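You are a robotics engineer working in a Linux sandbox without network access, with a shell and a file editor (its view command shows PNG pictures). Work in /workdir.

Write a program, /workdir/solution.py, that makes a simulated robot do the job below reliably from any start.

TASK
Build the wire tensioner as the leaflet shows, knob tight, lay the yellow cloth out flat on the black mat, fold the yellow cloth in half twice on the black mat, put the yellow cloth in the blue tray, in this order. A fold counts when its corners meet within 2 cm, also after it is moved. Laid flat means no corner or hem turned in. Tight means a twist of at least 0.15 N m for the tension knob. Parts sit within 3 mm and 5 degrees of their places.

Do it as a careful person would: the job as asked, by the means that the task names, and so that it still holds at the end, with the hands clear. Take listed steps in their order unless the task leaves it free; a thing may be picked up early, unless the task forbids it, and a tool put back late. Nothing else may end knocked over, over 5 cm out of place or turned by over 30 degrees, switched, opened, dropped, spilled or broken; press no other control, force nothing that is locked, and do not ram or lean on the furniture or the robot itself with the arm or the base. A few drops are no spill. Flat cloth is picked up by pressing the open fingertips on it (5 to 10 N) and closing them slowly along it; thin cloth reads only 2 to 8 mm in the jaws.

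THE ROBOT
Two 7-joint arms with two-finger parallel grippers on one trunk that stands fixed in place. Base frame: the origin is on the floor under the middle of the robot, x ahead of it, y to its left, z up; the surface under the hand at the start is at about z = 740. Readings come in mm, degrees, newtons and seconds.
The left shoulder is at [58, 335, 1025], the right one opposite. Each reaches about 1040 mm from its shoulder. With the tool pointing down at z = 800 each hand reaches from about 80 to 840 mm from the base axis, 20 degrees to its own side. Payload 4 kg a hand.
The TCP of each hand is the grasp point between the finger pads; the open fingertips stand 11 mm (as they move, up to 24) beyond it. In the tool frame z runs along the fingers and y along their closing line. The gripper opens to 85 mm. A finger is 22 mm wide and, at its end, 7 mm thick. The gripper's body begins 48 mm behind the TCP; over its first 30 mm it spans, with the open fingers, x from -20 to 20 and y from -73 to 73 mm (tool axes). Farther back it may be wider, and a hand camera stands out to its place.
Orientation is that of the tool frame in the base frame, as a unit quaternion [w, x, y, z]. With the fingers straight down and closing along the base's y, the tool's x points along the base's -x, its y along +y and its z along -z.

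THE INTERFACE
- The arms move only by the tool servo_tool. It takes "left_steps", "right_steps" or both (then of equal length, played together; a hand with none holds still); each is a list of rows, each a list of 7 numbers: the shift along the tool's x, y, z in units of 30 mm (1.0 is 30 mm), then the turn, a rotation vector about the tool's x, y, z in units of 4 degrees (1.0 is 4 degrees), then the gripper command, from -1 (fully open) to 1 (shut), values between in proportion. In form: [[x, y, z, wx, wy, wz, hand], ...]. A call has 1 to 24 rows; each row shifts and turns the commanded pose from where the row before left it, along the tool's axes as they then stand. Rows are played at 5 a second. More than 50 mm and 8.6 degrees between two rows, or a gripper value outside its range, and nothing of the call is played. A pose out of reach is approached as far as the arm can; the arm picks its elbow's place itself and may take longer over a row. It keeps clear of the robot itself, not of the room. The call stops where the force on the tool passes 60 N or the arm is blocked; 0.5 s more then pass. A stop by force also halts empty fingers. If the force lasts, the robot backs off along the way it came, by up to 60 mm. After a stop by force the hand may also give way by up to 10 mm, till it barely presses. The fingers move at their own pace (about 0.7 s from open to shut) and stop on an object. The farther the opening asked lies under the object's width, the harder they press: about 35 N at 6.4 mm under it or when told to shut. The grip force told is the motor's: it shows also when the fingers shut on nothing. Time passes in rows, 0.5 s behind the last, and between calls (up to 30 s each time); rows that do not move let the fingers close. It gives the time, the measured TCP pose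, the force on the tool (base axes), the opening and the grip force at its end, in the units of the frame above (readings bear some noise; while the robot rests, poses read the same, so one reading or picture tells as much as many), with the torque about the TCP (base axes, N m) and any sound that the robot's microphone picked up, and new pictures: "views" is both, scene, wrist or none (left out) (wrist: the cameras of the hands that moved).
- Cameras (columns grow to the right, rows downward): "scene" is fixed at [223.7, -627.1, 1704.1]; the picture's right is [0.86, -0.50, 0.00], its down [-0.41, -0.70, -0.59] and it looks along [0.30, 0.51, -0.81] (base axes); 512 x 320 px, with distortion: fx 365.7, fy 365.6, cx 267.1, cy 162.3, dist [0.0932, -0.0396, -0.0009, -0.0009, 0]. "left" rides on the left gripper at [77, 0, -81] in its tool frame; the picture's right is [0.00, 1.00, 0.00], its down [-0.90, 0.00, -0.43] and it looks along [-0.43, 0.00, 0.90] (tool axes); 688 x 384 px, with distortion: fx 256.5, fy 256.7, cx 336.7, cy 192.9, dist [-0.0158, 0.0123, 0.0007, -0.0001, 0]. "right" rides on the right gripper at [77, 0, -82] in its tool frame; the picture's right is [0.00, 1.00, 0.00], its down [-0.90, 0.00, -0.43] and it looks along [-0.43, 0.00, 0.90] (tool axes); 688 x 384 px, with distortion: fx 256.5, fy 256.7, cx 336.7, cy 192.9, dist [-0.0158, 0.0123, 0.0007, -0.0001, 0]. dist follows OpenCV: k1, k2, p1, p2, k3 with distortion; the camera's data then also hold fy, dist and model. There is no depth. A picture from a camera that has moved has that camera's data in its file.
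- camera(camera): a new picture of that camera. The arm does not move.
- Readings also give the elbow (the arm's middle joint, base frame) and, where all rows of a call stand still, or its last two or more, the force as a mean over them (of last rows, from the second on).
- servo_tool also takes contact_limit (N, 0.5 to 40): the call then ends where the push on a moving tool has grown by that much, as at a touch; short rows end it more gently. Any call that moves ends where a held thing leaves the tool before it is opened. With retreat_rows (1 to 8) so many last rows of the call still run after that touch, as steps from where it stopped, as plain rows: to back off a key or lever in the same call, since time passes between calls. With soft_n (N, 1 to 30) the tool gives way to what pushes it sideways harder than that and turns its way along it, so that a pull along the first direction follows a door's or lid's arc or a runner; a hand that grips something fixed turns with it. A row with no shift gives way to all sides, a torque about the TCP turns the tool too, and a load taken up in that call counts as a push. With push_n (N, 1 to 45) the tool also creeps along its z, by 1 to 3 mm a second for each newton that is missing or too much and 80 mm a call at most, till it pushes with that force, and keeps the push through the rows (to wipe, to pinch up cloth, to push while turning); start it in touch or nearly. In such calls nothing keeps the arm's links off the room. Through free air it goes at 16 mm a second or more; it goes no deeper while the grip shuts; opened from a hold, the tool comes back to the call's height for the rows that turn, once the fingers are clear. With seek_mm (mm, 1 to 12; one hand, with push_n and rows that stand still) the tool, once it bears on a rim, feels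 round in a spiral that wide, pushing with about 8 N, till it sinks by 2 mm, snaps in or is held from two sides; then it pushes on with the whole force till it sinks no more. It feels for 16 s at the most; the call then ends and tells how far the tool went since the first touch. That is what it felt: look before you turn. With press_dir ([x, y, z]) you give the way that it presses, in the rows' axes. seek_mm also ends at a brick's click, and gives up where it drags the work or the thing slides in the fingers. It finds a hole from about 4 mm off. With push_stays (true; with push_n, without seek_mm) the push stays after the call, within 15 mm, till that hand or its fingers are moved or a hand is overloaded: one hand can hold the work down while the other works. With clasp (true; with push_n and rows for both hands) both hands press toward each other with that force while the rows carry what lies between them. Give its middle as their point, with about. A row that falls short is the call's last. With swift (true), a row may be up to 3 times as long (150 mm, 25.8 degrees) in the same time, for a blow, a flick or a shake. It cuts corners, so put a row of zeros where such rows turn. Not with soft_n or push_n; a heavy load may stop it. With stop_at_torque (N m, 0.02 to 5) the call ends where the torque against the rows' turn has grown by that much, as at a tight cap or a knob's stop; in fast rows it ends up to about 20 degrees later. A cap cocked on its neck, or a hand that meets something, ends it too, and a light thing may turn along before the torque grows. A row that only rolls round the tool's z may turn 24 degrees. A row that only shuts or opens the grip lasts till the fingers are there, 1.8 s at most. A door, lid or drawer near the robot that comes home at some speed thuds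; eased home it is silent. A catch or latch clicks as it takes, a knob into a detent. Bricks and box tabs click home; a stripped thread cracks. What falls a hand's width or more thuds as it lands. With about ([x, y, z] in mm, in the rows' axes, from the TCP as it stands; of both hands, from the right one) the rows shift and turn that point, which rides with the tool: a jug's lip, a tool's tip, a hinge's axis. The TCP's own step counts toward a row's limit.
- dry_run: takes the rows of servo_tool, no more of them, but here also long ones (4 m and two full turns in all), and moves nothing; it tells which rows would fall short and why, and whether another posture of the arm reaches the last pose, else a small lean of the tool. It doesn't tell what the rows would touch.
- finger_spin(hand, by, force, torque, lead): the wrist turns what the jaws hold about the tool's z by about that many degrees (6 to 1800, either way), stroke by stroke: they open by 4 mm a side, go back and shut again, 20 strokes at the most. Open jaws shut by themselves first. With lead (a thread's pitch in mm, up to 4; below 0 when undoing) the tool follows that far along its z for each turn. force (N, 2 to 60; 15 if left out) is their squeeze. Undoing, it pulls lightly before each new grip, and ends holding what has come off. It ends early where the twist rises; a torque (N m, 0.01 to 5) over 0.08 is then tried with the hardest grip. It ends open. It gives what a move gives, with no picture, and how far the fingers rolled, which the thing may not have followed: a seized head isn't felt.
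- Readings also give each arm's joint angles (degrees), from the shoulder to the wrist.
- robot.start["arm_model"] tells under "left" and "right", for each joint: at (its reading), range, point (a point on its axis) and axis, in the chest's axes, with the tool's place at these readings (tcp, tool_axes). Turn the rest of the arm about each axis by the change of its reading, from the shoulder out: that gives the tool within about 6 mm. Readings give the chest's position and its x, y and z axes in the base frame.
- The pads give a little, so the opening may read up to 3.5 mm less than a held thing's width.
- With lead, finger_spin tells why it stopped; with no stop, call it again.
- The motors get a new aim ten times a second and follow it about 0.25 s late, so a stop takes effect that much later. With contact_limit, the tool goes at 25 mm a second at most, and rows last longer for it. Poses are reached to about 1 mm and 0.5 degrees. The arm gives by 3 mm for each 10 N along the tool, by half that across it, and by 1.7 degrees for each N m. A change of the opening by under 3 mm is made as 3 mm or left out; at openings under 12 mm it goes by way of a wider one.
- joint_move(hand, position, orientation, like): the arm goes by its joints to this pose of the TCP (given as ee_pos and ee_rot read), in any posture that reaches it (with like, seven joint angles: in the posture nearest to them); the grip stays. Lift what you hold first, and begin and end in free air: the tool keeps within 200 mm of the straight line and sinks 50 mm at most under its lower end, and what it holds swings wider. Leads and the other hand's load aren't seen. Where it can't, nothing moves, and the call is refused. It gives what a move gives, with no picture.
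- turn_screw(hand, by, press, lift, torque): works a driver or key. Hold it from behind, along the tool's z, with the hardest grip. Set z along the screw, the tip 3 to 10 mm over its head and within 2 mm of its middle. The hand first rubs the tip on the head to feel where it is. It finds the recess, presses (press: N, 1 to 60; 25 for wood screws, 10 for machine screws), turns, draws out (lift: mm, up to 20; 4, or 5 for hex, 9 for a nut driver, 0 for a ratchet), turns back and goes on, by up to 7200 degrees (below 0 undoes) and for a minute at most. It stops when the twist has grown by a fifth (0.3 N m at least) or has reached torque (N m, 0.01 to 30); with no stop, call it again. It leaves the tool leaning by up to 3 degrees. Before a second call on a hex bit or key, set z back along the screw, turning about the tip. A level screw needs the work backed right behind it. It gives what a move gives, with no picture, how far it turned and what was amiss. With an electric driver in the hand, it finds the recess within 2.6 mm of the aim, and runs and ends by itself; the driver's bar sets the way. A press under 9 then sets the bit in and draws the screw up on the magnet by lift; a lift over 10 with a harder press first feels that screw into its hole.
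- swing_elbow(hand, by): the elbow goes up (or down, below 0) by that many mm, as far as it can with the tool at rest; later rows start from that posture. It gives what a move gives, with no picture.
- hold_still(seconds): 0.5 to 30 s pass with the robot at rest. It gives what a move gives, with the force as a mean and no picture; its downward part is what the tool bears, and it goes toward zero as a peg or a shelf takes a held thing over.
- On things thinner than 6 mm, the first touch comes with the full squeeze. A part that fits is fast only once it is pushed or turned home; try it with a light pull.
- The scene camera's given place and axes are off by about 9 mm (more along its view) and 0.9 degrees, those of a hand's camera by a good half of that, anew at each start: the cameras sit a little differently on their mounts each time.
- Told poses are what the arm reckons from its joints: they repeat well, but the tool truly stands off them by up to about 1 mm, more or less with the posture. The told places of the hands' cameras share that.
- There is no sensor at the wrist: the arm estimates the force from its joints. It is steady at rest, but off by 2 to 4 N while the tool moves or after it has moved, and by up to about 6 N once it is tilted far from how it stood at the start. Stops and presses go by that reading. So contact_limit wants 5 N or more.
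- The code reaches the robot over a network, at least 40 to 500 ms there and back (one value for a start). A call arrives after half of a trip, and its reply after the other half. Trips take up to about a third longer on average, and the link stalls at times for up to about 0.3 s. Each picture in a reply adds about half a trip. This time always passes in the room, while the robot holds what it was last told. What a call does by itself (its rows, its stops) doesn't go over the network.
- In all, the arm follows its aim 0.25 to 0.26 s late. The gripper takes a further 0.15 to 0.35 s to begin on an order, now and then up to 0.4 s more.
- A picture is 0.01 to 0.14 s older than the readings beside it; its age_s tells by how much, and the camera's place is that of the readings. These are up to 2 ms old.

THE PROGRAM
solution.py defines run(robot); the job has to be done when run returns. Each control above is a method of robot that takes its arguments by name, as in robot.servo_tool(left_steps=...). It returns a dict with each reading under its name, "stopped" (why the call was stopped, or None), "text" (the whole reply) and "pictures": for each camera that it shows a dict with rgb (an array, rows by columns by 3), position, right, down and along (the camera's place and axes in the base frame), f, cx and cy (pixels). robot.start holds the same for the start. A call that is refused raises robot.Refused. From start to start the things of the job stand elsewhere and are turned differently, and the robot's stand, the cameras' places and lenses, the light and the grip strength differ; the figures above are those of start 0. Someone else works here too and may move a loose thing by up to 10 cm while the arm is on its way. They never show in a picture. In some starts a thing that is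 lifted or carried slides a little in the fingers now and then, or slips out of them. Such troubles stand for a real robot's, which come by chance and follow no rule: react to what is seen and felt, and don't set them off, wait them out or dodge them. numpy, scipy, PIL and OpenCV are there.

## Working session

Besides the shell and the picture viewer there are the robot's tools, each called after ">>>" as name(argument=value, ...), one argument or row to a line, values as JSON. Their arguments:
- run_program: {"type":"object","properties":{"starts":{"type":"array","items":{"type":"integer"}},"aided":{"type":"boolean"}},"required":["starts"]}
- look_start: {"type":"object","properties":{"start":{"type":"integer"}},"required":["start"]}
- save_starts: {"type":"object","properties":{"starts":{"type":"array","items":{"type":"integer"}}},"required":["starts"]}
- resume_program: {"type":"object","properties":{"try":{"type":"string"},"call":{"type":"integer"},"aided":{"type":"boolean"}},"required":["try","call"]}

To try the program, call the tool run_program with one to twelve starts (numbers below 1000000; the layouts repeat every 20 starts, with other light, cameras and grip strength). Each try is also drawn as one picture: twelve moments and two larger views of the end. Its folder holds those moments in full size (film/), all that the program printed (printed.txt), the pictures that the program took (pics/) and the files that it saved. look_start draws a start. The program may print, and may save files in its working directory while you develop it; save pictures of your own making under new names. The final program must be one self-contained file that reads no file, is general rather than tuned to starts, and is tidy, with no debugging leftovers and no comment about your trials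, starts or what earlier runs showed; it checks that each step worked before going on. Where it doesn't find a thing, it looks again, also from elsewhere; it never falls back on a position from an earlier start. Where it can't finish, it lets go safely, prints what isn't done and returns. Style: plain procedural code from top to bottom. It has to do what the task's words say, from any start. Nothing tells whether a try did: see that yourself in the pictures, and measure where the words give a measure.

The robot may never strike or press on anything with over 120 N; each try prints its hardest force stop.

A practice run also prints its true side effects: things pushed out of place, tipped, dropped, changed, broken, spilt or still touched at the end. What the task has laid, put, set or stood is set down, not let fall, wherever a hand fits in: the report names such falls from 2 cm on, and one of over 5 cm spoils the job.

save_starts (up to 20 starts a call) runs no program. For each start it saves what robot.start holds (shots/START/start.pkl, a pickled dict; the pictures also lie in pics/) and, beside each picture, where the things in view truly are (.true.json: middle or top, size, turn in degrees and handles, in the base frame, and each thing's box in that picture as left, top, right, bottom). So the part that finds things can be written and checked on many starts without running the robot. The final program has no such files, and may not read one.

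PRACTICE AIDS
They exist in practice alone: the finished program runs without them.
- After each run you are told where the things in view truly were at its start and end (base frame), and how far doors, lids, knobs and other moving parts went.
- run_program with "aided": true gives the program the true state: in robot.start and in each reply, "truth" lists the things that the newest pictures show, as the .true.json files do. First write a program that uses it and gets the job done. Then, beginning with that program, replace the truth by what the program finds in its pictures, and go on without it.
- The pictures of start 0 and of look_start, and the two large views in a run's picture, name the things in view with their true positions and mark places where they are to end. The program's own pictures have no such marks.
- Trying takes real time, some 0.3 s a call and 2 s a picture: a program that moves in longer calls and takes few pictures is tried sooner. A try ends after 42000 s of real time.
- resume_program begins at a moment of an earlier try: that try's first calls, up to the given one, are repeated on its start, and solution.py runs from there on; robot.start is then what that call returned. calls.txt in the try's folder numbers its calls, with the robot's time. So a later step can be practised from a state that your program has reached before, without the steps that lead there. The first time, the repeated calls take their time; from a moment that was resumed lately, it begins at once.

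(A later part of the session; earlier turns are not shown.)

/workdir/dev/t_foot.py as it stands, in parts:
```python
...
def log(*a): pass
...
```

View /workdir/tmp/m.png

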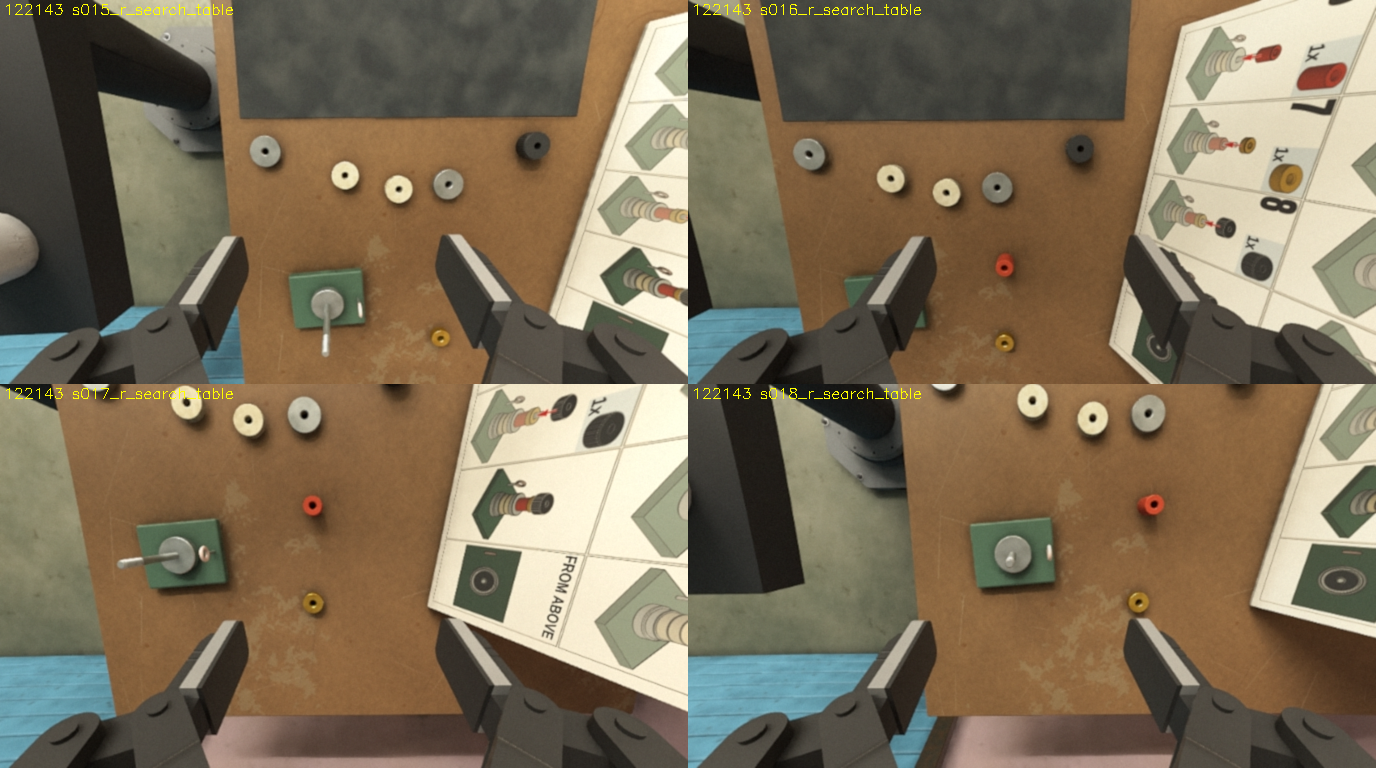

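```bash
cd /workdir/dev; cat p7_fold.py p8_job.py
```

```text
# ---------------------------------------------------------------- folding the cloth

STRIP_TURN, SHEAR = 10.0, -9.3
FACE_LEAN = 44.0
LAND = (26.0, 33.5)
ARC = ((0.85, 65, 25, 85, 17, 20), (0.68, 88, 15, 88, 18, 55), (0.42, 102, 5, 92, 30, 90), (0.22, 66, 0, 98, 16, 90), (0.08, 28, 0, 102, 4, 90))
LEAD = 10
MEET = 18.0


def slide_off(hands, way):
    """Open the tilted jaws, the lower fingers staying where they are, and draw them back from the cloth."""
    steps = {}
    for hand in hands:
        upward = float(np.sign(axes_of(arm[hand]["pose"])[:2, 1] @ -way))
        rows = [(upward * 4, 0, 10), (upward * 4, 0, 18), (upward * 4, 0, 26)] + [(0, 0, 26)] * 2 + [(0, -8, 26)] * 8
        steps[hand + "_steps"] = [[0.0, y / 30, z / 30, 0.0, 0.0, 0.0, grip_for(gap)] for y, z, gap in rows]
        arm[hand]["grip"] = grip_for(26)
    note(bot.servo_tool(**steps))


def corners_to_fold(outline):
    """The flat cloth's corners, named as they will lie once its long sides run from right to left."""
    return np.roll(corners_of(outline), int(full_sides(outline)[0] == LONG_SIDE), 0)


def shear_of(corners):
    """How far the far hem lies to the left of the near one."""
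    return (corners[1:3].mean(0) - corners[[0, 3]].mean(0)) @ unit(corners[2:].sum(0) - corners[:2].sum(0))


def square_up(outline):
    """Stretch the flat cloth along a diagonal till it has the slight shear with which its layers will meet. Returns its outline.

    Some of the stretch springs back at once, and some when the cloth is lifted."""
    aim = SHEAR - 0.4 * shear_of(corners_to_fold(outline))
    for spring in (3, 8, 11):
        corners = corners_to_fold(outline)
        excess = shear_of(corners) - aim
        log("shear", round(shear_of(corners), 1), round(spring, 1), round(tshear(), 1), *flatness())
        if abs(excess) < 3:
            break
        ends = sorted(corners[[3, 1]] if excess > 0 else corners[[2, 0]], key=lambda end: -end[1])
        outward = unit(ends[0] - ends[1])
        press_and_draw({hand: end - 20 * SIDE[hand] * outward for hand, end in zip(HANDS, ends)},
                       {hand: min(0.65 * abs(excess) + spring, 22) * SIDE[hand] * outward for hand in HANDS}, 12)
        outline = look_at_mat()
        tlog("VIEW")
        if outline is None:
            break
    else: log("shear", round(shear_of(corners_to_fold(outline)), 1), 0, round(tshear(), 1), *flatness())
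    return outline


def first_fold(outline):
    """Pinch up the middles of the short hems and trail the doubled cloth down, its crease toward the robot."""
    corners = corners_to_fold(outline)
    middles = {"left": corners[2:].mean(0), "right": corners[:2].mean(0)}
    across = unit(middles["left"] - middles["right"])
    along = heading(bearing(across) - 90)
    pinches = {hand: dict(pinch_from(middle - 10 * SIDE[hand] * across - PINCH_GAP / 2 * along, along, 0.5),
                          yaw=90 * SIDE[hand] + bearing(along)) for hand, middle in middles.items()}
    if not pinch_up(pinches):
        return False
    _, half, _, yaws = held_pair()
    way, hanging, (mat_x, mat_y) = heading(180 + STRIP_TURN), SHORT_SIDE / 2 - 17, world["mat"]["middle"]
    right_end = min(max(mat_y - 190, world["foot"]["middle"][1] + 120), mat_y + 185 - LONG_SIDE)
    end = np.array([max(440, mat_x - 140), right_end + LONG_SIDE / 2])
    stations = [pair_poses(end - back * way, half + 4, STRIP_TURN, height, yaws, height < 50, lean_toward(way, -tilt))
                for back, height, tilt in ((hanging + 30, hanging - 12, 12), (65, 45, 25), (30, 16, 25), (0, 5, 25))]
    if not lift_pair(end - (hanging + 100) * way, STRIP_TURN, hanging + 18, 4):
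        return False
    tsee("hang")
    if not carry(stations, 22):
        return False
    slide_off(HANDS, way)
    return True


def free_corner(near, outward):
    """Look from outside at the left end of the doubled cloth. Returns its far corner, or None."""
    arm["left"]["grip"] = -1.0
    travel("left", viewing_pose(near + 110 * outward, world["table"] + 270, bearing(outward), 45), over_stud(), step=48, within=15)
    outline = cloth_in([shoot("left")], near, 150)
    return None if outline is None else outline[np.argmax(outline @ heading(bearing(outward) - 45))]


def slide_to_corner(corner, top, far):
    """Put the left hand's open jaws over the hem that rises from a corner to its top, slide down it and shut them near the corner.

    Returns whether they hold both layers."""
    inward, yaw = heading(bearing(far) - 90), bearing(far) + 180
    foot = with_z(corner, world["mat_z"] + 3)
    hem, fingers = unit(top - foot), unit([*inward, -1 / np.tan(np.radians(FACE_LEAN))])
    closing = unit(np.cross(hem, fingers))
    axes = np.column_stack([np.cross(closing, fingers), closing, fingers])

    def on_hem(gap, depth=28):
        return pose_from(foot + 53 / hem[2] * hem - 12 * closing + (depth - tip_reach(gap)) * fingers, axes, yaw)

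    def at_corner(gap):
        return finger_pose(corner - 22 * far + 24 * inward, 8, gap, yaw, lean_toward(inward, FACE_LEAN), -inward)

    arm["left"]["grip"] = grip_for(70)
    if not (go("left", on_hem(70, -65), on_hem(70, -30)) and go("left", on_hem(70), step=8)):
        log("under missed", on_hem(70), arm["left"]["pose"], arm["left"]["joints"])
        return False
    tlayers("under", "left")
    work_jaws("left", on_hem, [70, 60, 50, 40, 30, 30])
    if not go("left", at_corner(30), step=6):
        log("slide missed", at_corner(30), arm["left"]["pose"], arm["left"]["joints"])
        return False
    tlayers("slid", "left")
    work_jaws("left", at_corner, [30, 20, 10, 0, 0, 0])
    tlayers("shut", "left")
    return 1.55 < arm["left"]["gap"] < 12


def take_corner(free, creased):
    """Raise the crease's left end with the right hand, so that the left hand can take the free corner by its faces.

    Returns whether it holds both layers there. If not, both hands have let go."""
    far = unit(free - creased)
    inward, yaw = heading(bearing(far) - 90), bearing(far) - 90
    spot, shift = creased + 12 * inward + 22 * far, 23 * far + 22 * inward
    raised = tip_pose("right", spot + shift, 105, yaw, lean=lean_toward(far, 22) + lean_toward(inward, -20))
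    park("left")
    held = take_folded_edge("right", spot, far, yaw, 44, 2)
    if held and carry([{"right": raised}], 12) and arm["right"]["gap"] > 1.3:
        corner = free_corner(free - 30 * far - 20 * inward, -inward)
        tlayers("raised", None)
        if corner is not None and distance(corner, free) < 80:
            if slide_to_corner(corner, with_z(creased + shift + 22 * far, world["mat_z"] + 105), far):
                return True
            slide_off(["left"], -inward)
            park("left")
    if held:
        go("right", tip_pose("right", spot - 11 * far, 12, yaw), step=12)
    set_jaws({"right": 44})
    return False


def corner_below(near, far, way):
    """The lower layers' far corner, as the left camera sees it past its fingers. If it does not show, it is under them."""
    yellow, _, places = yellow_in(shoot("left"), near, 75, world["mat_z"] + 2)
    points = places[largest(opened(yellow, 1) & ((places - fingertips("left")) @ way > 15) & (within_rectangle(places, world["mat"]) > -8))]
    log("below", near, len(points) and points[np.argmax(points @ (far + way))])
    return points[np.argmax(points @ (far + way))] if len(points) > 100 else fingertips("left") + LAND[0] * far


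def lay_over(hand, way):
    """Open the jaws on a hem that stands up between them, and push it over with the finger that is behind it."""
    place, yaw, lean = fingertips(hand), arm[hand]["pose"][3], arm[hand]["pose"][4:]
    work_jaws(hand, lambda gap: finger_pose(place, 0.2 * gap, gap, yaw, lean, -way), [0, 10, 20, 30, 30])
    tlayers("opened", hand)
    go(hand, *(finger_pose(place + on * way, up, 30, yaw, lean, -way) for on, up in ((20, 27), (25, 70))), step=10)


def second_fold(outline):
    """Turn the left half of the doubled cloth over onto the right half, corner on corner. Returns whether it got there.

    On the way the right hand swings round till both hold the cloth in one plane."""
    corners = corners_of(outline)
    world["bottom corner"] = corners[1]
    if not take_corner(corners[2], corners[3]):
        return False
    corner, far, span = corners[1], unit(corners[1] - corners[0]), distance(*corners[1:3]) - 40
    way, yaw = heading(bearing(far) - 90), bearing(far) + 180

    def over(share, height, lean, apart=104, higher=3, swing=90):
        spot = corner - LAND[0] * far - (LAND[1] + share * span) * way
        return {"left": tip_pose("left", spot, height, yaw, lean=lean_toward(way, lean)),
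                "right": tip_pose("right", spot - apart * far + LEAD * way, height + higher, yaw - 270 - swing,
                                  lean=lean_toward(way, lean - 0.4 * (90 - swing)) + lean_toward(far, min(20 + swing / 4, 35)))}

    for stations in (ARC[:2], ARC[2:4], ARC[4:]):
        if not carry([over(*station) for station in stations], 15, ["left"]):
            return False
        corner = corner_below(corner, far, way)
        tlayers("arc", None)
    tlayers("over", None)
    if not carry([over(*ARC[-1]), over(0.017, 20, -8), over(0, 9, -12)], 9, ["left"]):
        return False
    tlayers("both", "right")
    lay_over("right", way)
    park("right")
    world["bottom corner"] = corner_below(corner, far, way) - far - way
    tlayers("lean", None)
    lay_over("left", way)
    return True


def is_strip(outline):
    """Whether the outline is that of the cloth folded once, with no layer standing out from the other."""
    if outline is None:
        return False
    log("folded?", sides_of(outline) - (150, 340, 150, 340), round(area_of(outline) / 51000, 3))
    off = np.abs(sides_of(outline) - 2 * (SHORT_SIDE / 2, LONG_SIDE))
    return np.all(off < 2 * (12, 18)) and 0.43 < share_of(outline) < 0.6


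def is_packet(outline, least):
    """Whether the outline is that of the cloth folded twice, and covers at least this share of the open cloth."""
    if outline is None:
        return False
    sides = cv2.minAreaRect(np.float32(outline))[1]
    log("packet?", np.round(sides), round(share_of(outline), 3))
    return 135 < min(sides) and max(sides) < 205 and least < share_of(outline) < 0.3


def corner_views(hand, corner, outward):
    """Three close pictures of a corner: one from straight above, and one aslant from outside each of its hems."""
    middle, side = middle_yaw(hand, corner), heading(bearing(outward) + 90)
    yaw, tall, pictures = middle + wrap(bearing(-outward) - middle), foot_obstacles()[1] + [(world["leaflet"], -35)], []
    arm[hand]["grip"] = 1.0
    for offset in (12 * outward, 95 * outward + 85 * side, 95 * outward - 85 * side):
        spots = [corner + share * offset - CAMERA_OFFSET * outward for share in (1, 0.85, 0.7, 0.5, 0.3, 0)]
        spot = next((xy for xy in spots if room_for_hand(xy, yaw, 0, [], tall) > 12), spots[-1])
        travel(hand, pose_at(spot, world["table"] + 68, yaw), over_stud(), step=48)
        pictures.append(shoot(hand))
    return pictures


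def hem_starts(picture, middle):
    """For the pixels round a middle, how clearly a hem runs from each both down to the left and down to the right."""
    shade = np.log(cv2.getRectSubPix(np.float32(picture["rgb"] @ [1, 0.5, 0]), (161, 161), tuple(middle)) + 15)
    dv, du, dvv, duv, duu = (ndimage.gaussian_filter(shade, 0.9, order) for order in ((1, 0), (0, 1), (2, 0), (1, 1), (0, 2)))
    du, dv = (slope - ndimage.median_filter(slope, 15) for slope in (du, dv))
    grain, clearest = np.median(np.abs(duu + dvv)[90:130, 60:100]) + 1e-4, {-1: 0, 1: 0}
    for side in clearest:
        for slant in range(22, 73, 5):
            v, u = heading(side * slant)
            across = np.hypot(v * du - u * dv, 1.5 * (v * v * duu - 2 * u * v * duv + u * u * dvv))
            line = np.tanh(np.maximum(across - 2 * np.abs(u * du + v * dv) - grain, 0) / (3 * grain))
            ray = cv2.line(np.zeros((51, 51)), *(np.int32(16 * (25 + reach * np.array([u, v]))) for reach in (2, 24)), 1, shift=4)
            clearest[side] = np.maximum(clearest[side], cv2.filter2D(np.float32(line), -1, ray / ray.sum()))
    return np.minimum(*clearest.values())


def tips_seen(hand, corner, outward):
    """Look closely at a corner of the folded cloth. Returns the outermost tips there and, last, the top layer's."""
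    centre = with_z(corner - 10 * outward, world["mat_z"])
    points, yellow, clear, rows = centre + np.moveaxis(np.mgrid[-45:45, -45:45, 0:45], 0, -1), True, 0, 0
    for picture in corner_views(hand, corner, outward):
        middle, pixels = project(picture, centre + (0, 0, 10)).round(), project(picture, points)
        red, _, blue = np.moveaxis(sample(blur(np.float32(picture["rgb"]), 0.6), pixels), -1, 0)
        yellow = yellow & (red - blue > 0.3 * (red + blue) + 6)
        clear = clear + sample(hem_starts(picture, middle), pixels - middle + 80) / 3
        rows = rows + (pixels - middle)[..., 1] / 3
    ranks = [np.where(largest(yellow), points @ [*heading(bearing(outward) + turn), -0.25], -np.inf) for turn in (-30, 0, 30)]
    ranks.append(np.where(ndimage.binary_dilation(yellow, iterations=2) & (clear > 0.65), clear + 0.02 * rows, clear - 9))
    return points.reshape(-1, 3)[[np.argmax(rank) for rank in ranks]]


def spread_of(points):
    return np.linalg.norm(points[:, None] - points, axis=-1).max()


def pat(hand, corner, outward):
    """Brush the shut fingers outward just over a corner's raised tips and press them down."""
    press = fit_hand(hand, {"at": corner - 24 * outward, "line": bearing(outward), "gap": 0}, 0, corner - 90 * outward)
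    if press and hover({hand: dict(press, at=corner - 90 * outward)}, 60):
        poses = [tip_pose(hand, corner - back * outward, height, press["yaw"]) for back, height in ((85, 28), (55, 19), (26, 16), (24, 2))]
        go(hand, *poses[:-1], step=8)
        lower(hand, poses[-1], 4, 6)
    else: log("no pat", press)


def settled_tips(hand, outline, which):
    """The tips at one of the folded cloth's corners, after a pat if they stand up, and the directions in which its hems run out."""
    corners = corners_of(outline)
    outward = outward_at(corners, which)
    park(HANDS[hand == "left"])
    tips = tips_seen(hand, corners[which], outward)
    for _ in range(2):
        if spread_of(tips) > MEET - 3 and np.ptp(tips[:, 2]) > 8:
            tlayers("PAT%d" % spread_of(tips), None)
            pat(hand, tips[1, :2], outward)
            tips = tips_seen(hand, tips[1, :2], outward)
    tlayers("TIPS%d" % spread_of(tips), None)
    return tips, np.array([heading(bearing(outward) + turn) for turn in (45, -45)])


def corners_meet(tips, hems):
    """Whether these tips lie close to each other and to the bottom corner, which the upper layers cover."""
    bottom = with_z(((tips[:, :2] @ hems.T).max(0) - world["covered"]) @ hems, tips[:, 2].min())
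    log("MET", apart()["max"], "seen", round(spread_of(tips), 1), "with bottom", round(spread_of(np.vstack([tips, bottom])), 1), "covered", world["covered"], "bottom err", tbottom(bottom, hems))
    return spread_of(np.vstack([tips, bottom])) < MEET


# ---------------------------------------------------------------- putting the cloth in the tray

OVERHANG = 34.0


def find_tray():
    """Look over the table for the blue tray, and then at it from straight above. Returns it and that picture."""
    arm["left"]["grip"] = -1.0
    for spot in ((-70, 370), (60, 480), (-140, 500), (60, 280), (0, 600)):
        xy = world["mat"]["middle"] + spot
        for _ in range(3):
            travel("left", viewing_pose(xy + (0, 70), world["table"] + 400, 90, 20), over_stud(), step=48, within=15)
            picture = shoot("left")
            tray = box_in(picture, "tray", xy, 360)
            log("tray", tray)
            if tray is None:
                break
            if distance(tray["middle"], xy) < 50:
                note_rim(tray)
                return tray, picture
            xy = tray["middle"]
    raise Trouble("the blue tray was not found")


def look_down_on(xy):
    """A picture from the left camera, from straight above a place near the table's edge."""
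    arm["left"]["grip"] = -1.0
    travel("left", viewing_pose(xy, world["table"] + 280, 60, 15), over_stud(), step=48, within=15)
    return shoot("left")


def find_edge():
    """The spot on the table's near edge, in front of the mat, at which the left hand has room to lean along that edge."""
    mat = world["mat"]
    ahead, left = heading(mat["yaw"]), heading(mat["yaw"] + 90)
    spot = mat["middle"] - mat["sides"][0] / 2 * ahead + min(15, 50 - mat["middle"][1]) * left
    picture = look_down_on(spot - 60 * left)
    places = spot - np.arange(6, 120, 0.5)[:, None, None] * ahead - np.arange(0, 120, 2)[:, None] * left
    red, _, blue = np.median(sample(np.float32(picture["rgb"]), project(picture, with_z(places, world["table"]))), axis=1).T
    beyond = red - blue < 0.6 * np.median((red - blue)[:20])
    log("edge", places[np.argmax(beyond), 0], (red - blue)[:80:6].round())
    if beyond[:20].any() or not beyond.any():
        raise Trouble("the table's edge was not found")
    edge = places[np.argmax(beyond), 0]
    world["rims"] = np.vstack([world["rims"], edge + np.arange(-300, 300, 5)[:, None] * left])
    return edge


def slide_to_edge(outline, which, edge):
    """Press the fingertips on the folded cloth near one of its corners and slide it till that corner juts out over the table's edge."""
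    corners, ahead = corners_of(outline), heading(world["mat"]["yaw"])
    hem = bearing(corners[which] - corners[which - 1])
    axes = np.array([heading(hem), heading(hem - 90)])
    corner = (outline[np.linalg.norm(outline - corners[which], axis=1) < 25] @ axes.T).max(0) @ axes
    turn = wrap(world["mat"]["yaw"] - 95 - hem)
    overhang = OVERHANG + 0.6 * world["covered"][1]
    spot, goal = corner + 81 * heading(hem + 130), edge - overhang * ahead + 81 * heading(hem + turn + 130)
    press = fit_hand("left", {"at": spot, "line": hem, "gap": 50}, turn, goal + 70 * ahead)
    if press and hover({"left": press}, 40):
        lower("left", tip_pose("left", spot, -4, press["yaw"], level=True), 5, 7)
        first = arm["left"]["pose"]
        last = pose_at(goal, first[2], first[3] + turn)
        follow({"left": [first] * 3 + [pose_at(0.2 * spot + 0.8 * goal, *last[2:4]), last]}, 18, push_n=6)
        DBG["far"] += turn; DBG["holder"] = "left"; tlayers("slid", "left")
    else: log("no slide", press)


def take_overhang(corner, edge):
    """Dip the lower finger beside the table's edge, bring it up under the corner that juts out and shut the jaws on its faces."""
    ahead, left, yaw = heading(world["mat"]["yaw"]), heading(world["mat"]["yaw"] + 90), world["mat"]["yaw"] + 180
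    hem = edge - 17.5 * ahead + ((corner - edge) @ left) * left

    def under(depth, height, gap=70):
        return finger_pose(hem + depth * left, height, gap, yaw, lean_toward(left, FACE_LEAN), -left)

    arm["left"]["grip"] = grip_for(70)
    if not travel("left", under(-18, 25), over_stud(), step=48):
        log("no dip", arm["left"]["pose"], arm["left"]["joints"])
        return False
    if lower("left", under(-18, -36), 5, 14) and miss("left", under(-18, -36)) > 12:
        log("dip stopped", arm["left"]["pose"], arm["left"]["force"])
        return False
    tlayers("down", "left")
    go("left", under(24, -36), step=6)
    tlayers("under", "left")
    go("left", under(33, 6), step=5)
    tlayers("up", "left")
    work_jaws("left", lambda gap: under(33, 6, gap), [70, 60, 50, 40, 30, 20, 10, 0, 0, 0])
    tlayers("shut", "left")
    return arm["left"]["gap"] > 2


def left_behind(edge):
    """Whether the right camera, looking in under the lifted corners, sees a layer still lying at the table's edge."""
    arm["right"]["grip"] = -1.0
    travel("right", viewing_pose(edge + (240, -230), world["table"] + 270, -48, -12), over_stud(), step=48, within=15)
    yellow = yellow_in(shoot("right"), edge + (22, 32), 14, world["mat_z"])[0]
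    tlayers("behind%.2f" % yellow.mean(), None)
    park("right")
    return yellow.mean() > 0.4


def lay_in_tray(tray, edge):
    """Let the folded cloth hang from its four corners and trail it down across the tray's floor. Returns whether it got there."""
    start, here, diagonal = fingertips("left"), arm["left"]["pose"], heading(world["mat"]["yaw"] + 40)
    places = [(start + on * diagonal, height) for on, height in ((24, 70), (65, 150), (110, 235))] + [(tray["middle"] + (50, -310), 235)]
    lifting = [{"left": tip_pose("left", xy, height, here[3], lean=here[4:])} for xy, height in places]
    if not carry(lifting[:1], 18) or left_behind(edge) or not carry(lifting[1:], 18):
        return False
    seen = box_in(shoot("left"), "tray", tray["middle"], 300)
    log("tray again", seen); tlayers("hang", None)
    if seen and distance(seen["middle"] + (0, 7), tray["middle"]) > 16:
        tray = dict(seen, middle=seen["middle"] + (0, 7))
    way, yaw, inward = heading(tray["yaw"] - 126), tray["yaw"] + 195, heading(tray["yaw"] + 105)
    end = tray["middle"] + 67 * heading(tray["yaw"] - 140)
    laying = [tip_pose("left", end - back * way, height, yaw, lean=lean_toward(inward, lean))
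              for back, height, lean in ((160, 235, 55), (140, 172, 52), (70, 88, 46), (20, 30, 40), (0, 4, 37))]
    if not carry([{"left": pose} for pose in laying], 20):
        return False
    tlayers("laid", "left")
    work_jaws("left", lambda gap: finger_pose(end, 0, gap, yaw, laying[-1][4:], -inward), [0, 8, 16, 24, 24])
    tlayers("opened", "left")
    go("left", arm["left"]["pose"] + [*(58 * heading(tray["yaw"] - 138)), 3, 0, 0, 0], step=6)
    tlayers("off", "left")
    return True


def put_in_tray(outline):
    """Take the folded cloth by its free corners at the table's edge and lay it in the tray. Returns whether it got there."""
    park("right")
    tray, edge = find_tray()[0], find_edge()
    slide_to_edge(outline, 1, edge)
    for _ in range(3):
        outline = cloth_in([look_down_on(edge)], edge, 260)
        tlayers("over", None)
        if outline is None or distance(corners_of(outline)[0], edge) > 120:
            break
        corner = corners_of(outline)[0]
        log("corner", corner - edge)
        if ((outline - edge) @ heading(world["mat"]["yaw"])).min() > 0:
            slide_to_edge(outline, 0, edge)
        elif take_overhang(corner, edge):
            return lay_in_tray(tray, edge)
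        else:
            slide_off(["left"], heading(world["mat"]["yaw"] - 90))
    return False


# ---------------------------------------------------------------- the job

ATTEMPTS = 10


def after(step, outline):
    """Do a step on the cloth and set down what is still held if it fails. Returns the cloth's outline on the mat."""
    if not step(outline):
        log("FAIL", step.__name__)
        let_go()
    return look_at_mat()


def fold_twice(outline):
    """Fold the flat cloth twice. Returns its outline, or None if a fold has come out badly."""
    outline = square_up(outline)
    if outline is None or share_of(outline) < 0.9:
        return None
    outline = after(first_fold, outline)
    peek("FOLD1", outline)
    if not is_strip(outline) or spread_of(settled_tips("right", outline, 1)[0]) > MEET:
        return None
    for _ in range(3):
        if is_strip(outline):
            world["last held"] = [corners_of(outline)[[0, 3]].mean(0)]
            outline = after(second_fold, outline)
            peek("FOLD2", outline)
    if not is_packet(outline, 0.238):
        return None
    tips, hems = settled_tips("right", outline, 1)
    world["covered"] = ((tips[:, :2] - world["bottom corner"]) @ hems.T).max(0)
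    return outline if corners_meet(tips, hems) else None


def lies_in_tray():
    """Whether the cloth lies in the tray with its corners together."""
    tray, picture = find_tray()
    outline = cloth_in([picture], tray["middle"], 200, 4)
    peek("TRAY", outline)
    log("inside", outline is not None and round(within_rectangle(outline, tray).min()))
    return is_packet(outline, 0.213) and within_rectangle(outline, tray).min() > -6 and corners_meet(*settled_tips("left", outline, 0))


def do_job(left_to_do):
    """Do the steps in their order, and keep the list of those that are not done."""
    survey()
    build_tensioner()
    del left_to_do[0]
    log("BUILT")
    fetch_cloth()
    cloth_steps = list(left_to_do)
    for _ in range(ATTEMPTS):
        left_to_do[:] = cloth_steps
        outline = lay_flat()
        log("FLAT")
        del left_to_do[0]
        outline = fold_twice(outline)
        if outline is not None and put_in_tray(outline) and lies_in_tray():
            left_to_do.clear()
            return
        let_go()
    raise Trouble("the cloth's corners did not stay together")


def run(robot):
    global bot
    bot = robot
    begin(robot)
    note(robot.start)
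    note_cameras(robot.start)
    left_to_do = ["build the tensioner", "lay the cloth out flat", "fold the cloth twice", "put the cloth in the tray"]
    try:
        do_job(left_to_do)
    except (Trouble, robot.Refused) as reason:
        print("Not done: %s (%s)." % (", ".join(left_to_do), reason))
        log("TROUBLE", reason)
        let_go()
    for hand in HANDS:
        park(hand)
    log("DONE", left_to_do)
```

```bash
cd /workdir/dev; grep -E "\|s(16[1-9]|17[0-9]|18[0-9])\]" /workdir/runs/122_start140/log.txt | cut -c1-200 | head -50; echo; grep -E "\|s(28[5-9]|29[0-9]|30[0-9]|31[0-2])\]" /workdir/runs/122_start138/log.txt | cut -c1-200 | head -50
```

```text
[1162|2184|s161] flat? [-3.   4.5 -0.   2.5] True 12.6 0.978 [np.float64(2.4), np.float64(2.8), np.float64(4.1), np.float64(4.0)]
[1162|2184|s161] FLAT
[1162|2184|s161] shear -8.6 3 -10.2 open 1.00 top 18 short [3, 2, 5, 0]
[1177|2215|s161] pinched [('left', 3.2, array([710., 111., 768.,   2.,  -0.,  -0.])), ('right', 2.4, array([ 389.,  102.,  768., -178.,    1.,   -0.]))]
[1182|2228|s161] hang [[694, -12, 753], [687, -18, 757], [663, 314, 744], [679, 321, 791]] 0.12 902.0 [1.6, 2.4]
[1196|2254|s161] posture left [ -71.2   50.  -113.6   98.7   46.   101.5   49.1] [ 379.6  430.2 1059.9   89.9   -0.2   -0.5]
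[1207|2261|s163] FOLD1 [594, -45, 743] [[6, -10, 6], [-53, -345, 7], [-9, -339, 3]] tip [[-26, -29, -252], [18, -23, -256]] max 349 open 0.55 top 770.0 gap [85.2, 84.8]
[1207|2261|s163] folded? [ -4.9  -0.   -1.1 -14.4] 1.069
[1218|2271|s166] TIPS13 [594, -45, 743] [[6, -10, 6], [-53, -345, 7], [-9, -339, 3]] tip [[126, 145, -285], [170, 151, -289]] max 349 open 0.55 top 770.0 gap [85.2, 0.0]
[1218|2271|s166] folded? [ -4.9  -0.   -1.1 -14.4] 1.069
[1231|2289|s166] edge 3.6
[1238|2305|s168] raised [588, -40, 743] [[6, -11, 5], [-53, -317, 34], [-4, -339, 6]] tip [[-7, 125, -104], [42, 102, -132]] max 339 open 0.47 top 858.0 gap [85.2, 3.2]
[1245|2320|s169] under [588, -40, 743] [[6, -11, 5], [-52, -317, 35], [-4, -339, 6]] tip [[12, -17, 13], [60, -40, -16]] max 339 open 0.47 top 859.0 gap [70.4, 3.2]
[1250|2332|s170] slid [588, -40, 743] [[6, -11, 5], [-48, -314, 37], [7, -330, 19]] tip [[-24, -15, 20], [31, -31, 2]] max 331 open 0.47 top 859.0 gap [30.0, 3.2]
[1251|2337|s171] shut [587, -30, 743] [[6, -9, 5], [-48, -306, 39], [6, -315, 24]] tip [[-22, -6, 32], [32, -15, 17]] max 316 open 0.45 top 858.0 gap [1.6, 3.2]
[1254|2351|s172] below [594.2 -44.3] [590.2 -25.3]
[1254|2351|s172] arc [587, -30, 743] [[6, -10, 5], [-68, -199, 33], [14, -224, 110]] tip [[-49, 23, -56], [33, -1, 21]] max 250 open 0.38 top 867.0 gap [1.6, 3.2]
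[1258|2365|s173] below [590.2 -25.3] [588.2 -26.3]
[1258|2365|s173] arc [588, -27, 743] [[7, -10, 5], [-83, -123, 15], [9, -96, 87]] tip [[-59, -21, -50], [33, 6, 22]] max 150 open 0.31 top 847.0 gap [1.6, 3.2]
[1260|2373|s174] below [588.2 -26.3] [588.2 -25.3]
[1260|2373|s174] arc [589, -27, 743] [[6, -11, 5], [-87, -101, 5], [6, -53, 48]] tip [[-59, -43, -21], [33, 5, 22]] max 133 open 0.29 top 806.0 gap [1.6, 3.2]
[1260|2373|s174] over [589, -27, 743] [[6, -11, 5], [-87, -101, 5], [6, -53, 48]] tip [[-59, -43, -21], [33, 5, 22]] max 133 open 0.29 top 806.0 gap [1.6, 3.2]
[1262|2383|s175] both [594, -24, 743] [[6, -11, 3], [-95, -87, 6], [2, -23, 29]] tip [[-63, -54, -3], [33, 11, 20]] max 129 open 0.29 top 786.0 gap [1.6, 3.2]
[1263|2391|s176] opened [595, -24, 743] [[5, -11, 3], [-96, -86, 5], [1, -23, 30]] tip [[-63, -53, -5], [33, 10, 20]] max 129 open 0.29 top 787.0 gap [1.6, 30.4]
[1270|2416|s177] below [588.2 -25.3] [595.2 -22.3]
[1270|2416|s177] lean [595, -24, 743] [[5, -11, 4], [-96, -86, 5], [1, -23, 30]] tip [[-63, -53, -5], [33, 10, 20]] max 129 open 0.29 top 787.0 gap [1.6, 30.4]
[1271|2421|s178] opened [595, -24, 743] [[5, -11, 3], [-96, -86, 6], [-1, -6, 3]] tip [[-64, -68, -6], [32, 12, -9]] max 129 open 0.29 top 774.0 gap [30.4, 30.4]
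[1278|2430|s180] FOLD2 [595, -24, 743] [[6, -11, 2], [-96, -86, 6], [1, -7, 3]] tip [[-66, 208, -253], [31, 287, -256]] max 129 open 0.29 top 774.0 gap [85.2, 85.2]
[1278|2430|s180] folded? [  14.7 -170.8   21.8 -206.1] 0.556
[1278|2430|s180] folded? [  14.7 -170.8   21.8 -206.1] 0.556
[1278|2430|s180] packet? [181. 173.] 0.278
[1291|2440|s183] TIPS15 [595, -24, 743] [[6, -11, 2], [-96, -86, 6], [1, -7, 3]] tip [[85, 381, -288], [181, 460, -291]] max 129 open 0.29 top 774.0 gap [85.2, 0.0]
[1291|2440|s183] MET 129 seen 15.3 with bottom 15.3 covered [5.6 3.5] bottom err [-1. -3.]
[1298|2446|s184] tray {'middle': array([467. , 468.7]), 'sides': array([240.3, 220.4]), 'yaw': 1.569354772567749}
[1302|2449|s185] edge [309.5  50. ] [73. 73. 73. 72. 74. 73. 63. 20. 20. 15. 16. 14. 13. 12.]
[1313|2473|s186] slid [284, 55, 733] [[6, -10, 9], [-94, -85, 15], [1, -6, 10]] tip [[-48, -31, 7], [48, 48, 2]] max 128 open 0.28 top 775.0 gap [50.4, 0.0]
[1317|2477|s187] over [285, 55, 729] [[6, -9, 10], [-94, -84, 19], [1, -6, 10]] tip [[-54, -41, -147], [42, 37, -156]] max 127 open 0.28 top 775.0 gap [85.2, 0.0]
[1317|2477|s187] corner [-24.    5.4]
[1326|2484|s188] down [285, 55, 729] [[6, -9, 10], [-94, -84, 19], [1, -6, 10]] tip [[-80, -78, 25], [15, 0, 16]] max 127 open 0.28 top 775.0 gap [70.4, 0.0]
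[1328|2487|s189] under [285, 58, 730] [[9, -9, 11], [-91, -84, 18], [4, -5, 11]] tip [[-39, -82, 23], [57, -4, 16]] max 125 open 0.28 top 775.0 gap [70.4, 0.0]

[2011|3392|s285] flat? [5.7 4.5 8.7 4.1] True 7.7 0.985 [np.float64(1.3), np.float64(2.5), np.float64(3.1), np.float64(2.8)]
[2011|3392|s285] FLAT
[2011|3392|s285] shear -12.3 3 -11.4 open 0.99 top 11 short [6, 12, 6, 10]
[2022|3404|s285] drawn [array([ 4.3, -2.1, 12.9]), array([-5.4,  1.8, 12.2])] [array([139.,  10.]), array([57.4, 61. ])]
[2028|3409|s287] VIEW [[641, 262, 745], [639, -34, 750], [304, -38, 747], [306, 260, 743]] 1.0 751.0 [84.8, 84.8]
[2028|3409|s287] shear -5.5 8 -4.7 open 1.00 top 9 short [4, 5, 2, 5]
[2046|3434|s287] pinched [('left', 3.2, array([634., 114., 768.,   0.,   0.,  -0.])), ('right', 3.2, array([ 314.,  112.,  768., -180.,    1.,   -0.]))]
[2051|3448|s287] hang [[641, 317, 756], [656, 313, 760], [713, -13, 760], [709, -8, 760]] 0.09 907.0 [2.8, 3.2]
[2067|3474|s287] posture left [ -71.3   49.  -112.6   98.6   45.4  100.8   50. ] [ 379.8  429.6 1059.4   89.8    0.1   -0.2]
[2077|3481|s289] FOLD1 [596, -36, 745] [[3, 2, 6], [21, -333, 10], [22, -339, -2]] tip [[46, -14, -248], [47, -20, -260]] max 341 open 0.53 top 761.0 gap [85.3, 85.3]
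[2077|3481|s289] folded? [ 3.2  2.5 -1.6 -0. ] 1.026
[2091|3491|s292] TIPS7 [596, -36, 745] [[3, 2, 6], [21, -333, 10], [22, -339, -2]] tip [[118, 171, -281], [119, 165, -293]] max 341 open 0.53 top 761.0 gap [85.3, 0.0]
[2091|3491|s292] folded? [ 3.2  2.5 -1.6 -0. ] 1.026
[2106|3509|s292] edge 3.6
[2111|3523|s294] raised [581, -25, 747] [[1, -1, 6], [-13, -330, 16], [3, -337, -4]] tip [[-14, 105, -118], [1, 98, -138]] max 337 open 0.45 top 855.0 gap [85.3, 2.8]
[2119|3539|s295] under [581, -25, 747] [[2, 0, 6], [-13, -330, 16], [3, -337, -4]] tip [[31, -31, -3], [47, -39, -23]] max 337 open 0.45 top 855.0 gap [70.4, 2.8]
[2123|3550|s296] slid [581, -25, 747] [[1, -2, 6], [-5, -324, 23], [7, -335, 3]] tip [[13, -22, 10], [25, -33, -10]] max 335 open 0.44 top 855.0 gap [30.0, 2.8]
[2125|3557|s297] shut [581, -17, 747] [[1, -2, 6], [-17, -320, 19], [4, -319, 16]] tip [[3, -15, 16], [24, -14, 13]] max 321 open 0.42 top 854.0 gap [3.6, 2.8]
[2129|3570|s298] below [601.7 -37.1] [580.7 -27.1]
[2129|3570|s298] arc [581, -16, 747] [[1, -2, 6], [-7, -219, 106], [14, -219, 103]] tip [[4, -6, 21], [24, -6, 18]] max 243 open 0.35 top 866.0 gap [2.8, 2.8]
[2133|3580|s299] below [580.7 -27.1] [580.7 -18.1]
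[2133|3580|s299] arc [581, -15, 747] [[1, -2, 6], [-27, -88, 81], [-6, -89, 79]] tip [[3, 0, 21], [24, -1, 19]] max 123 open 0.28 top 843.0 gap [2.8, 2.8]
[2135|3587|s300] below [580.7 -18.1] [580.7 -17.1]
[2135|3587|s300] arc [582, -15, 747] [[1, -2, 6], [-25, -54, 44], [-4, -56, 42]] tip [[3, 1, 21], [24, 0, 19]] max 74 open 0.27 top 792.0 gap [2.8, 2.8]
[2135|3587|s300] over [582, -15, 747] [[1, -2, 6], [-25, -54, 44], [-4, -56, 42]] tip [[3, 1, 21], [24, 0, 19]] max 74 open 0.27 top 792.0 gap [2.8, 2.8]
[2137|3595|s301] both [586, -12, 750] [[2, -1, 3], [-30, -25, 24], [-9, -27, 23]] tip [[3, 5, 20], [24, 3, 19]] max 46 open 0.27 top 778.0 gap [3.2, 2.8]
[2139|3603|s302] opened [586, -12, 751] [[2, -1, 2], [-29, -25, 23], [-8, -27, 22]] tip [[4, 5, 20], [25, 3, 19]] max 44 open 0.27 top 777.0 gap [3.2, 30.4]
[2148|3631|s303] below [580.7 -17.1] [584.7 -11.1]
[2148|3631|s303] lean [586, -12, 751] [[2, -1, 2], [-29, -25, 23], [-8, -27, 22]] tip [[4, 5, 20], [25, 3, 19]] max 44 open 0.27 top 780.0 gap [3.2, 30.4]
[2150|3637|s304] opened [587, -12, 749] [[1, -2, 6], [-28, -1, 9], [-8, -6, 13]] tip [[6, 15, 3], [26, 9, 7]] max 29 open 0.27 top 779.0 gap [30.0, 30.4]
[2157|3645|s306] FOLD2 [587, -13, 749] [[2, -3, 5], [-28, -1, 0], [-8, -5, 7]] tip [[-5, 294, -253], [14, 289, -246]] max 30 open 0.27 top 779.0 gap [85.3, 84.8]
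[2157|3645|s306] folded? [   2.7 -187.6    1.3 -168.5] 0.522
[2157|3645|s306] folded? [   2.7 -187.6    1.3 -168.5] 0.522
[2157|3645|s306] packet? [165. 178.] 0.261
[2170|3655|s309] TIPS13 [587, -13, 749] [[2, -3, 5], [-28, -1, 0], [-8, -5, 7]] tip [[67, 478, -286], [87, 474, -279]] max 30 open 0.27 top 779.0 gap [85.3, 0.0]
[2170|3655|s309] MET 30 seen 13.8 with bottom 13.8 covered [5.7 3.6] bottom err [-2. -4.]
[2177|3660|s310] tray {'middle': array([416.6, 483.8]), 'sides': array([240.2, 220.8]), 'yaw': -1.3478927612304688}
[2181|3663|s311] edge [260.5  50. ] [63. 66. 66. 68. 68. 66. 65. 27.  9.  7.  9.  8.  7.  6.]
[2193|3690|s312] slid [230, 59, 726] [[6, -3, 4], [-26, 1, 8], [-5, -1, 15]] tip [[26, 50, -8], [46, 49, -1]] max 32 open 0.27 top 777.0 gap [50.4, 0.0]
```

```bash
cd /workdir/dev; cat > sp.py <<'E'
import re,glob,sys,ast,numpy as np
rows=[]
for run in sys.argv[1:]:
  for f in sorted(glob.glob(f'/workdir/runs/{run}_start*/log.txt')):
    cur={}
    for l in open(f):
        m=re.match(r'\[(\d+)\|(\d+)\|s(\d+)\] (FOLD1|raised|under|slid|shut|over|FOLD2|TRAY) (\[[^\]]*\]) (\[\[.*?\]\]) tip (\[\[.*?\]\]) .*gap (\[.*\])',l)
        if not m: continue
        k=m[4]; d=np.array(ast.literal_eval(m[6])); 
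        if k=='FOLD1': cur={'name':f.split('/')[3][:3]+':'+f.split('/')[3][9:]+' s'+m[3]}; rows.append(cur)
        if k not in cur: cur[k]=(d[1]-d[2],np.array(ast.literal_eval(m[7])),ast.literal_eval(m[8]),m[3])
for r in rows:
    if 'shut' in r and 'under' in r:
        print(r['name'].ljust(14),*[(k[:3]+str(r[k][0].tolist()).replace(' ','')).ljust(16) for k in ('FOLD1','raised','slid','shut','over','FOLD2') if k in r],'tip',r['shut'][1][:,0],'gap',r['shut'][2],'s'+r['shut'][3])
E
python3 sp.py 121 122
```

```text
121:124 s85    FOL[0,0,1]       rai[4,0,2]       sli[2,-2,3]      shu[2,-2,4]      ove[2,1,3]       FOL[0,5,-2]      tip [27 25] gap [3.2, 2.3] s93
121:125 s94    FOL[3,-2,1]      rai[0,-3,3]      sli[0,-3,5]      shu[1,-4,7]      ove[1,2,7]       FOL[-4,10,2]     tip [27 26] gap [3.8, 2.4] s102
121:125 s153   FOL[2,-4,1]      rai[-3,-4,1]     sli[1,-5,4]      shu[2,-6,7]      ove[1,1,8]       FOL[-3,16,-2]    tip [26 24] gap [3.1, 2.8] s161
121:126 s388   FOL[2,-1,3]      rai[2,-1,2]      sli[3,-3,3]      shu[1,-1,4]      ove[1,1,2]       FOL[1,6,-10]     tip [28 27] gap [3.2, 2.3] s396
121:127 s98    FOL[3,-3,2]      rai[4,-4,0]      sli[3,-4,3]      shu[3,-5,7]      ove[3,2,7]       FOL[0,10,-2]     tip [26 22] gap [3.1, 2.9] s106
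121:127 s157   FOL[3,1,12]      rai[8,2,13]      sli[5,5,9]       shu[0,-4,5]      ove[-1,1,6]      FOL[0,11,-14]    tip [23 24] gap [2.9, 2.4] s165
121:127 s237   FOL[2,9,7]       rai[1,11,5]      sli[0,11,3]      shu[-2,5,-3]     ove[-3,1,-7]     FOL[0,1,-9]      tip [22 23] gap [3.1, 2.9] s245
121:128 s82    FOL[0,-2,2]      rai[4,-1,5]      sli[3,-2,3]      shu[1,-3,4]      ove[0,1,3]       FOL[0,5,-2]      tip [28 27] gap [2.9, 2.9] s90
121:128 s139   FOL[0,8,2]       rai[5,8,3]       sli[3,8,2]       shu[-3,6,-1]     ove[-3,2,-5]     FOL[-6,5,-7]     tip [24 27] gap [3.6, 2.9] s147
121:128 s258   FOL[1,0,1]       rai[2,1,1]       sli[1,0,2]       shu[2,0,3]       ove[2,1,0]       FOL[-2,2,-1]     tip [27 25] gap [3.2, 2.9] s272
121:129 s89    FOL[-7,4,-19]    rai[-9,-5,-5]    sli[-8,-7,-4]    shu[0,-1,-1]     ove[0,-1,2]      FOL[-4,-2,9]     tip [26 27] gap [3.2, 2.5] s97
121:129 s171   FOL[-2,12,0]     rai[-2,13,-4]    sli[-4,10,-6]    shu[-3,7,-5]     ove[-2,2,-11]    FOL[-3,-5,0]     tip [27 30] gap [2.9, 2.9] s179
121:129 s229   FOL[4,-1,1]      rai[10,-2,8]     sli[2,-6,2]      shu[3,-5,7]      ove[1,2,7]       FOL[3,13,-2]     tip [28 25] gap [3.6, 2.5] s237
121:129 s273   FOL[2,2,0]       rai[2,-3,1]      sli[4,-1,2]      shu[3,-2,4]      ove[3,1,3]       FOL[7,1,-4]      tip [29 27] gap [3.6, 2.9] s281
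121:130 s91    FOL[-9,-4,-2]    rai[-8,-1,-4]    sli[-7,1,0]      shu[-2,3,-4]     ove[-1,-1,-3]    FOL[-3,1,11]     tip [27 29] gap [2.9, 2.9] s99
121:130 s195   FOL[3,-1,3]      rai[8,-7,1]      sli[7,-2,4]      shu[5,-3,5]      ove[1,2,6]       FOL[-2,13,-5]    tip [30 25] gap [2.9, 2.4] s203
121:130 s277   FOL[4,-3,1]      rai[1,-8,1]      sli[6,-8,5]      shu[1,-4,12]     ove[3,1,11]      FOL[-1,26,2]     tip [29 28] gap [5.2, 2.4] s285
121:131 s84    FOL[1,1,1]       rai[2,1,1]       sli[1,-2,2]      shu[0,-1,3]      ove[0,1,3]       FOL[1,7,-2]      tip [24 24] gap [2.3, 2.3] s92
121:131 s171   FOL[3,-1,2]      rai[9,-2,2]      sli[8,-4,3]      shu[3,-3,5]      ove[3,1,4]       FOL[-1,14,1]     tip [26 23] gap [3.7, 2.3] s179
121:131 s243   FOL[6,3,4]       rai[3,3,3]       sli[3,7,3]       shu[0,3,0]       ove[0,1,-4]      FOL[-1,3,-5]     tip [23 24] gap [3.7, 2.3] s251
121:132 s88    FOL[1,-2,2]      rai[2,-2,5]      sli[2,-2,3]      shu[2,-4,5]      ove[0,2,4]       FOL[-3,8,-1]     tip [25 23] gap [3.6, 2.4] s96
121:132 s191   FOL[7,1,1]       rai[6,-1,1]      sli[4,-6,2]      shu[2,-5,7]      ove[2,1,7]       FOL[5,3,-4]      tip [29 27] gap [3.6, 2.4] s199
121:132 s233   FOL[-1,-6,-3]    rai[-1,-6,-1]    sli[-2,-6,-2]    shu[-1,-3,1]     ove[1,-1,3]      FOL[-1,-1,1]     tip [25 25] gap [3.2, 2.4] s241
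121:132 s308   FOL[-5,-3,-6]    rai[-4,-7,-7]    sli[-4,-9,-6]    shu[0,-2,-1]     ove[0,-1,2]      FOL[2,-2,5]      tip [26 26] gap [2.8, 2.0] s316
121:133 s82    FOL[1,-3,2]      rai[1,-2,3]      sli[4,0,6]       shu[2,-7,9]      ove[1,1,10]      FOL[-1,15,0]     tip [24 22] gap [3.3, 2.2] s90
121:133 s140   FOL[6,-1,3]      rai[8,-4,7]      sli[4,-6,4]      shu[2,-5,7]      ove[1,2,6]       FOL[4,12,-7]     tip [27 26] gap [3.3, 3.0] s148
121:133 s270   FOL[3,-3,2]      rai[6,-6,4]      sli[5,-6,2]      shu[4,-4,5]      ove[4,2,5]       FOL[0,20,-5]     tip [26 22] gap [3.3, 3.0] s278
121:136 s76    FOL[-1,-3,3]     rai[1,-4,3]      sli[1,-4,5]      shu[0,-4,4]      ove[1,1,3]       FOL[-1,7,-7]     tip [27 27] gap [2.7, 2.3] s84
121:136 s265   FOL[-1,2,9]      rai[2,7,7]       sli[2,8,8]       shu[-2,1,1]      ove[-2,1,-1]     FOL[-2,3,-4]     tip [24 26] gap [3.1, 2.7] s273
121:137 s96    FOL[4,2,1]       rai[3,0,-2]      sli[2,-3,4]      shu[0,-3,6]      ove[1,3,4]       FOL[1,11,-2]     tip [27 26] gap [4.0, 3.3] s104
121:137 s181   FOL[4,-2,2]      rai[9,-1,4]      sli[6,-4,0]      shu[3,-4,6]      ove[3,1,6]       FOL[3,8,-12]     tip [28 25] gap [2.6, 2.6] s189
121:137 s261   FOL[10,15,9]     rai[16,20,-3]    sli[6,18,-8]     shu[4,13,-12]    ove[5,1,-20]     FOL[1,-6,0]      tip [21 16] gap [3.3, 2.6] s269
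122:134 s97    FOL[1,-1,2]      rai[10,0,11]     sli[6,1,6]       shu[0,-3,6]      ove[1,1,5]       FOL[0,9,-2]      tip [25 25] gap [2.9, 2.5] s105
122:134 s156   FOL[3,-7,-10]    rai[-6,-11,-8]   sli[-2,-14,-6]   shu[4,-3,2]      ove[5,-1,6]      FOL[7,-3,5]      tip [21 17] gap [2.9, 2.5] s164
122:138 s99    FOL[2,0,2]       rai[8,0,6]       sli[3,0,1]       shu[2,0,4]       ove[1,2,2]       FOL[0,6,-2]      tip [26 24] gap [3.2, 2.8] s107
122:138 s164   FOL[-2,6,13]     rai[8,9,11]      sli[4,13,8]      shu[-1,5,1]      ove[-2,1,-5]     FOL[-5,2,-7]     tip [25 26] gap [4.1, 2.4] s172
122:138 s289   FOL[-1,6,12]     rai[-16,7,20]    sli[-12,11,20]   shu[-21,-1,3]    ove[-21,2,2]     FOL[-20,4,-7]    tip [ 3 24] gap [3.6, 2.8] s297
122:139 s191   FOL[3,0,5]       rai[5,-1,3]      sli[10,1,5]      shu[1,1,6]       ove[3,1,2]       FOL[4,2,-14]     tip [27 26] gap [4.4, 2.3] s199
122:139 s289   FOL[3,1,6]       rai[16,2,8]      sli[12,5,3]      shu[1,-3,5]      ove[1,1,4]       FOL[5,4,-11]     tip [27 26] gap [3.7, 2.3] s297
122:140 s94    FOL[3,1,3]       rai[4,0,4]       sli[4,1,5]       shu[2,0,2]       ove[3,2,1]       FOL[-1,7,-4]     tip [27 25] gap [3.2, 2.8] s102
122:140 s163   FOL[-44,-6,4]    rai[-49,22,28]   sli[-55,16,18]   shu[-54,9,15]    ove[-93,-48,-43] FOL[-97,-79,3]   tip [-22  32] gap [1.6, 3.2] s171
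122:141 s80    FOL[0,3,1]       rai[9,3,6]       sli[2,2,2]       shu[1,1,2]       ove[1,3,0]       FOL[-1,2,-2]     tip [30 29] gap [2.7, 2.7] s88
122:142 s84    FOL[4,2,1]       rai[5,0,6]       sli[2,-2,1]      shu[-1,-3,5]     ove[0,2,4]       FOL[1,7,-2]      tip [29 30] gap [2.9, 2.3] s92
122:142 s195   FOL[2,2,1]       rai[4,2,0]       sli[4,-1,4]      shu[1,-2,4]      ove[0,1,3]       FOL[-5,10,-3]    tip [27 26] gap [3.2, 2.3] s203
122:142 s248   FOL[6,0,1]       rai[8,-1,5]      sli[4,-3,0]      shu[3,-1,4]      ove[2,2,3]       FOL[3,4,-2]      tip [31 27] gap [4.0, 2.3] s256
122:144 s159   FOL[0,1,2]       rai[11,-1,9]     sli[2,-1,1]      shu[2,-2,3]      ove[2,1,2]       FOL[1,5,-5]      tip [23 21] gap [2.8, 2.4] s167
122:144 s297   FOL[1,-7,-2]     rai[-1,-8,-1]    sli[-1,-10,0]    shu[2,-3,1]      ove[2,-1,5]      tip [21 18] gap [3.6, 2.4] s305
122:145 s226   FOL[-2,0,2]      rai[1,3,3]       sli[-1,-1,5]     shu[-1,-2,4]     ove[-2,1,4]      FOL[-3,10,6]     tip [23 24] gap [3.3, 2.9] s234
122:145 s332   FOL[0,6,4]       rai[10,5,8]      sli[5,7,4]       shu[-1,1,1]      ove[0,1,-2]      FOL[-2,5,-4]     tip [22 23] gap [3.3, 2.9] s340
122:149 s94    FOL[6,-1,0]      rai[1,-1,1]      sli[5,-2,-1]     shu[2,-3,5]      ove[0,2,6]       FOL[2,11,-4]     tip [29 27] gap [3.1, 2.7] s102
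122:149 s138   FOL[2,1,2]       rai[3,0,0]       sli[3,-2,2]      shu[1,-1,4]      ove[0,2,2]       FOL[0,8,-2]      tip [29 27] gap [2.7, 2.7] s146
122:149 s221   FOL[2,-3,2]      rai[-1,-2,2]     sli[2,-5,5]      shu[1,-6,9]      ove[1,1,10]      FOL[0,16,2]      tip [29 28] gap [3.1, 2.4] s229
122:150 s121   FOL[3,2,3]       rai[0,-1,2]      sli[3,0,5]       shu[2,0,5]       ove[1,6,3]       FOL[-3,12,0]     tip [34 32] gap [3.2, 2.0] s129
122:150 s190   FOL[4,3,1]       rai[7,1,0]       sli[1,-3,4]      shu[3,1,1]       ove[2,2,1]       FOL[3,6,-2]      tip [33 30] gap [3.2, 2.0] s198
```

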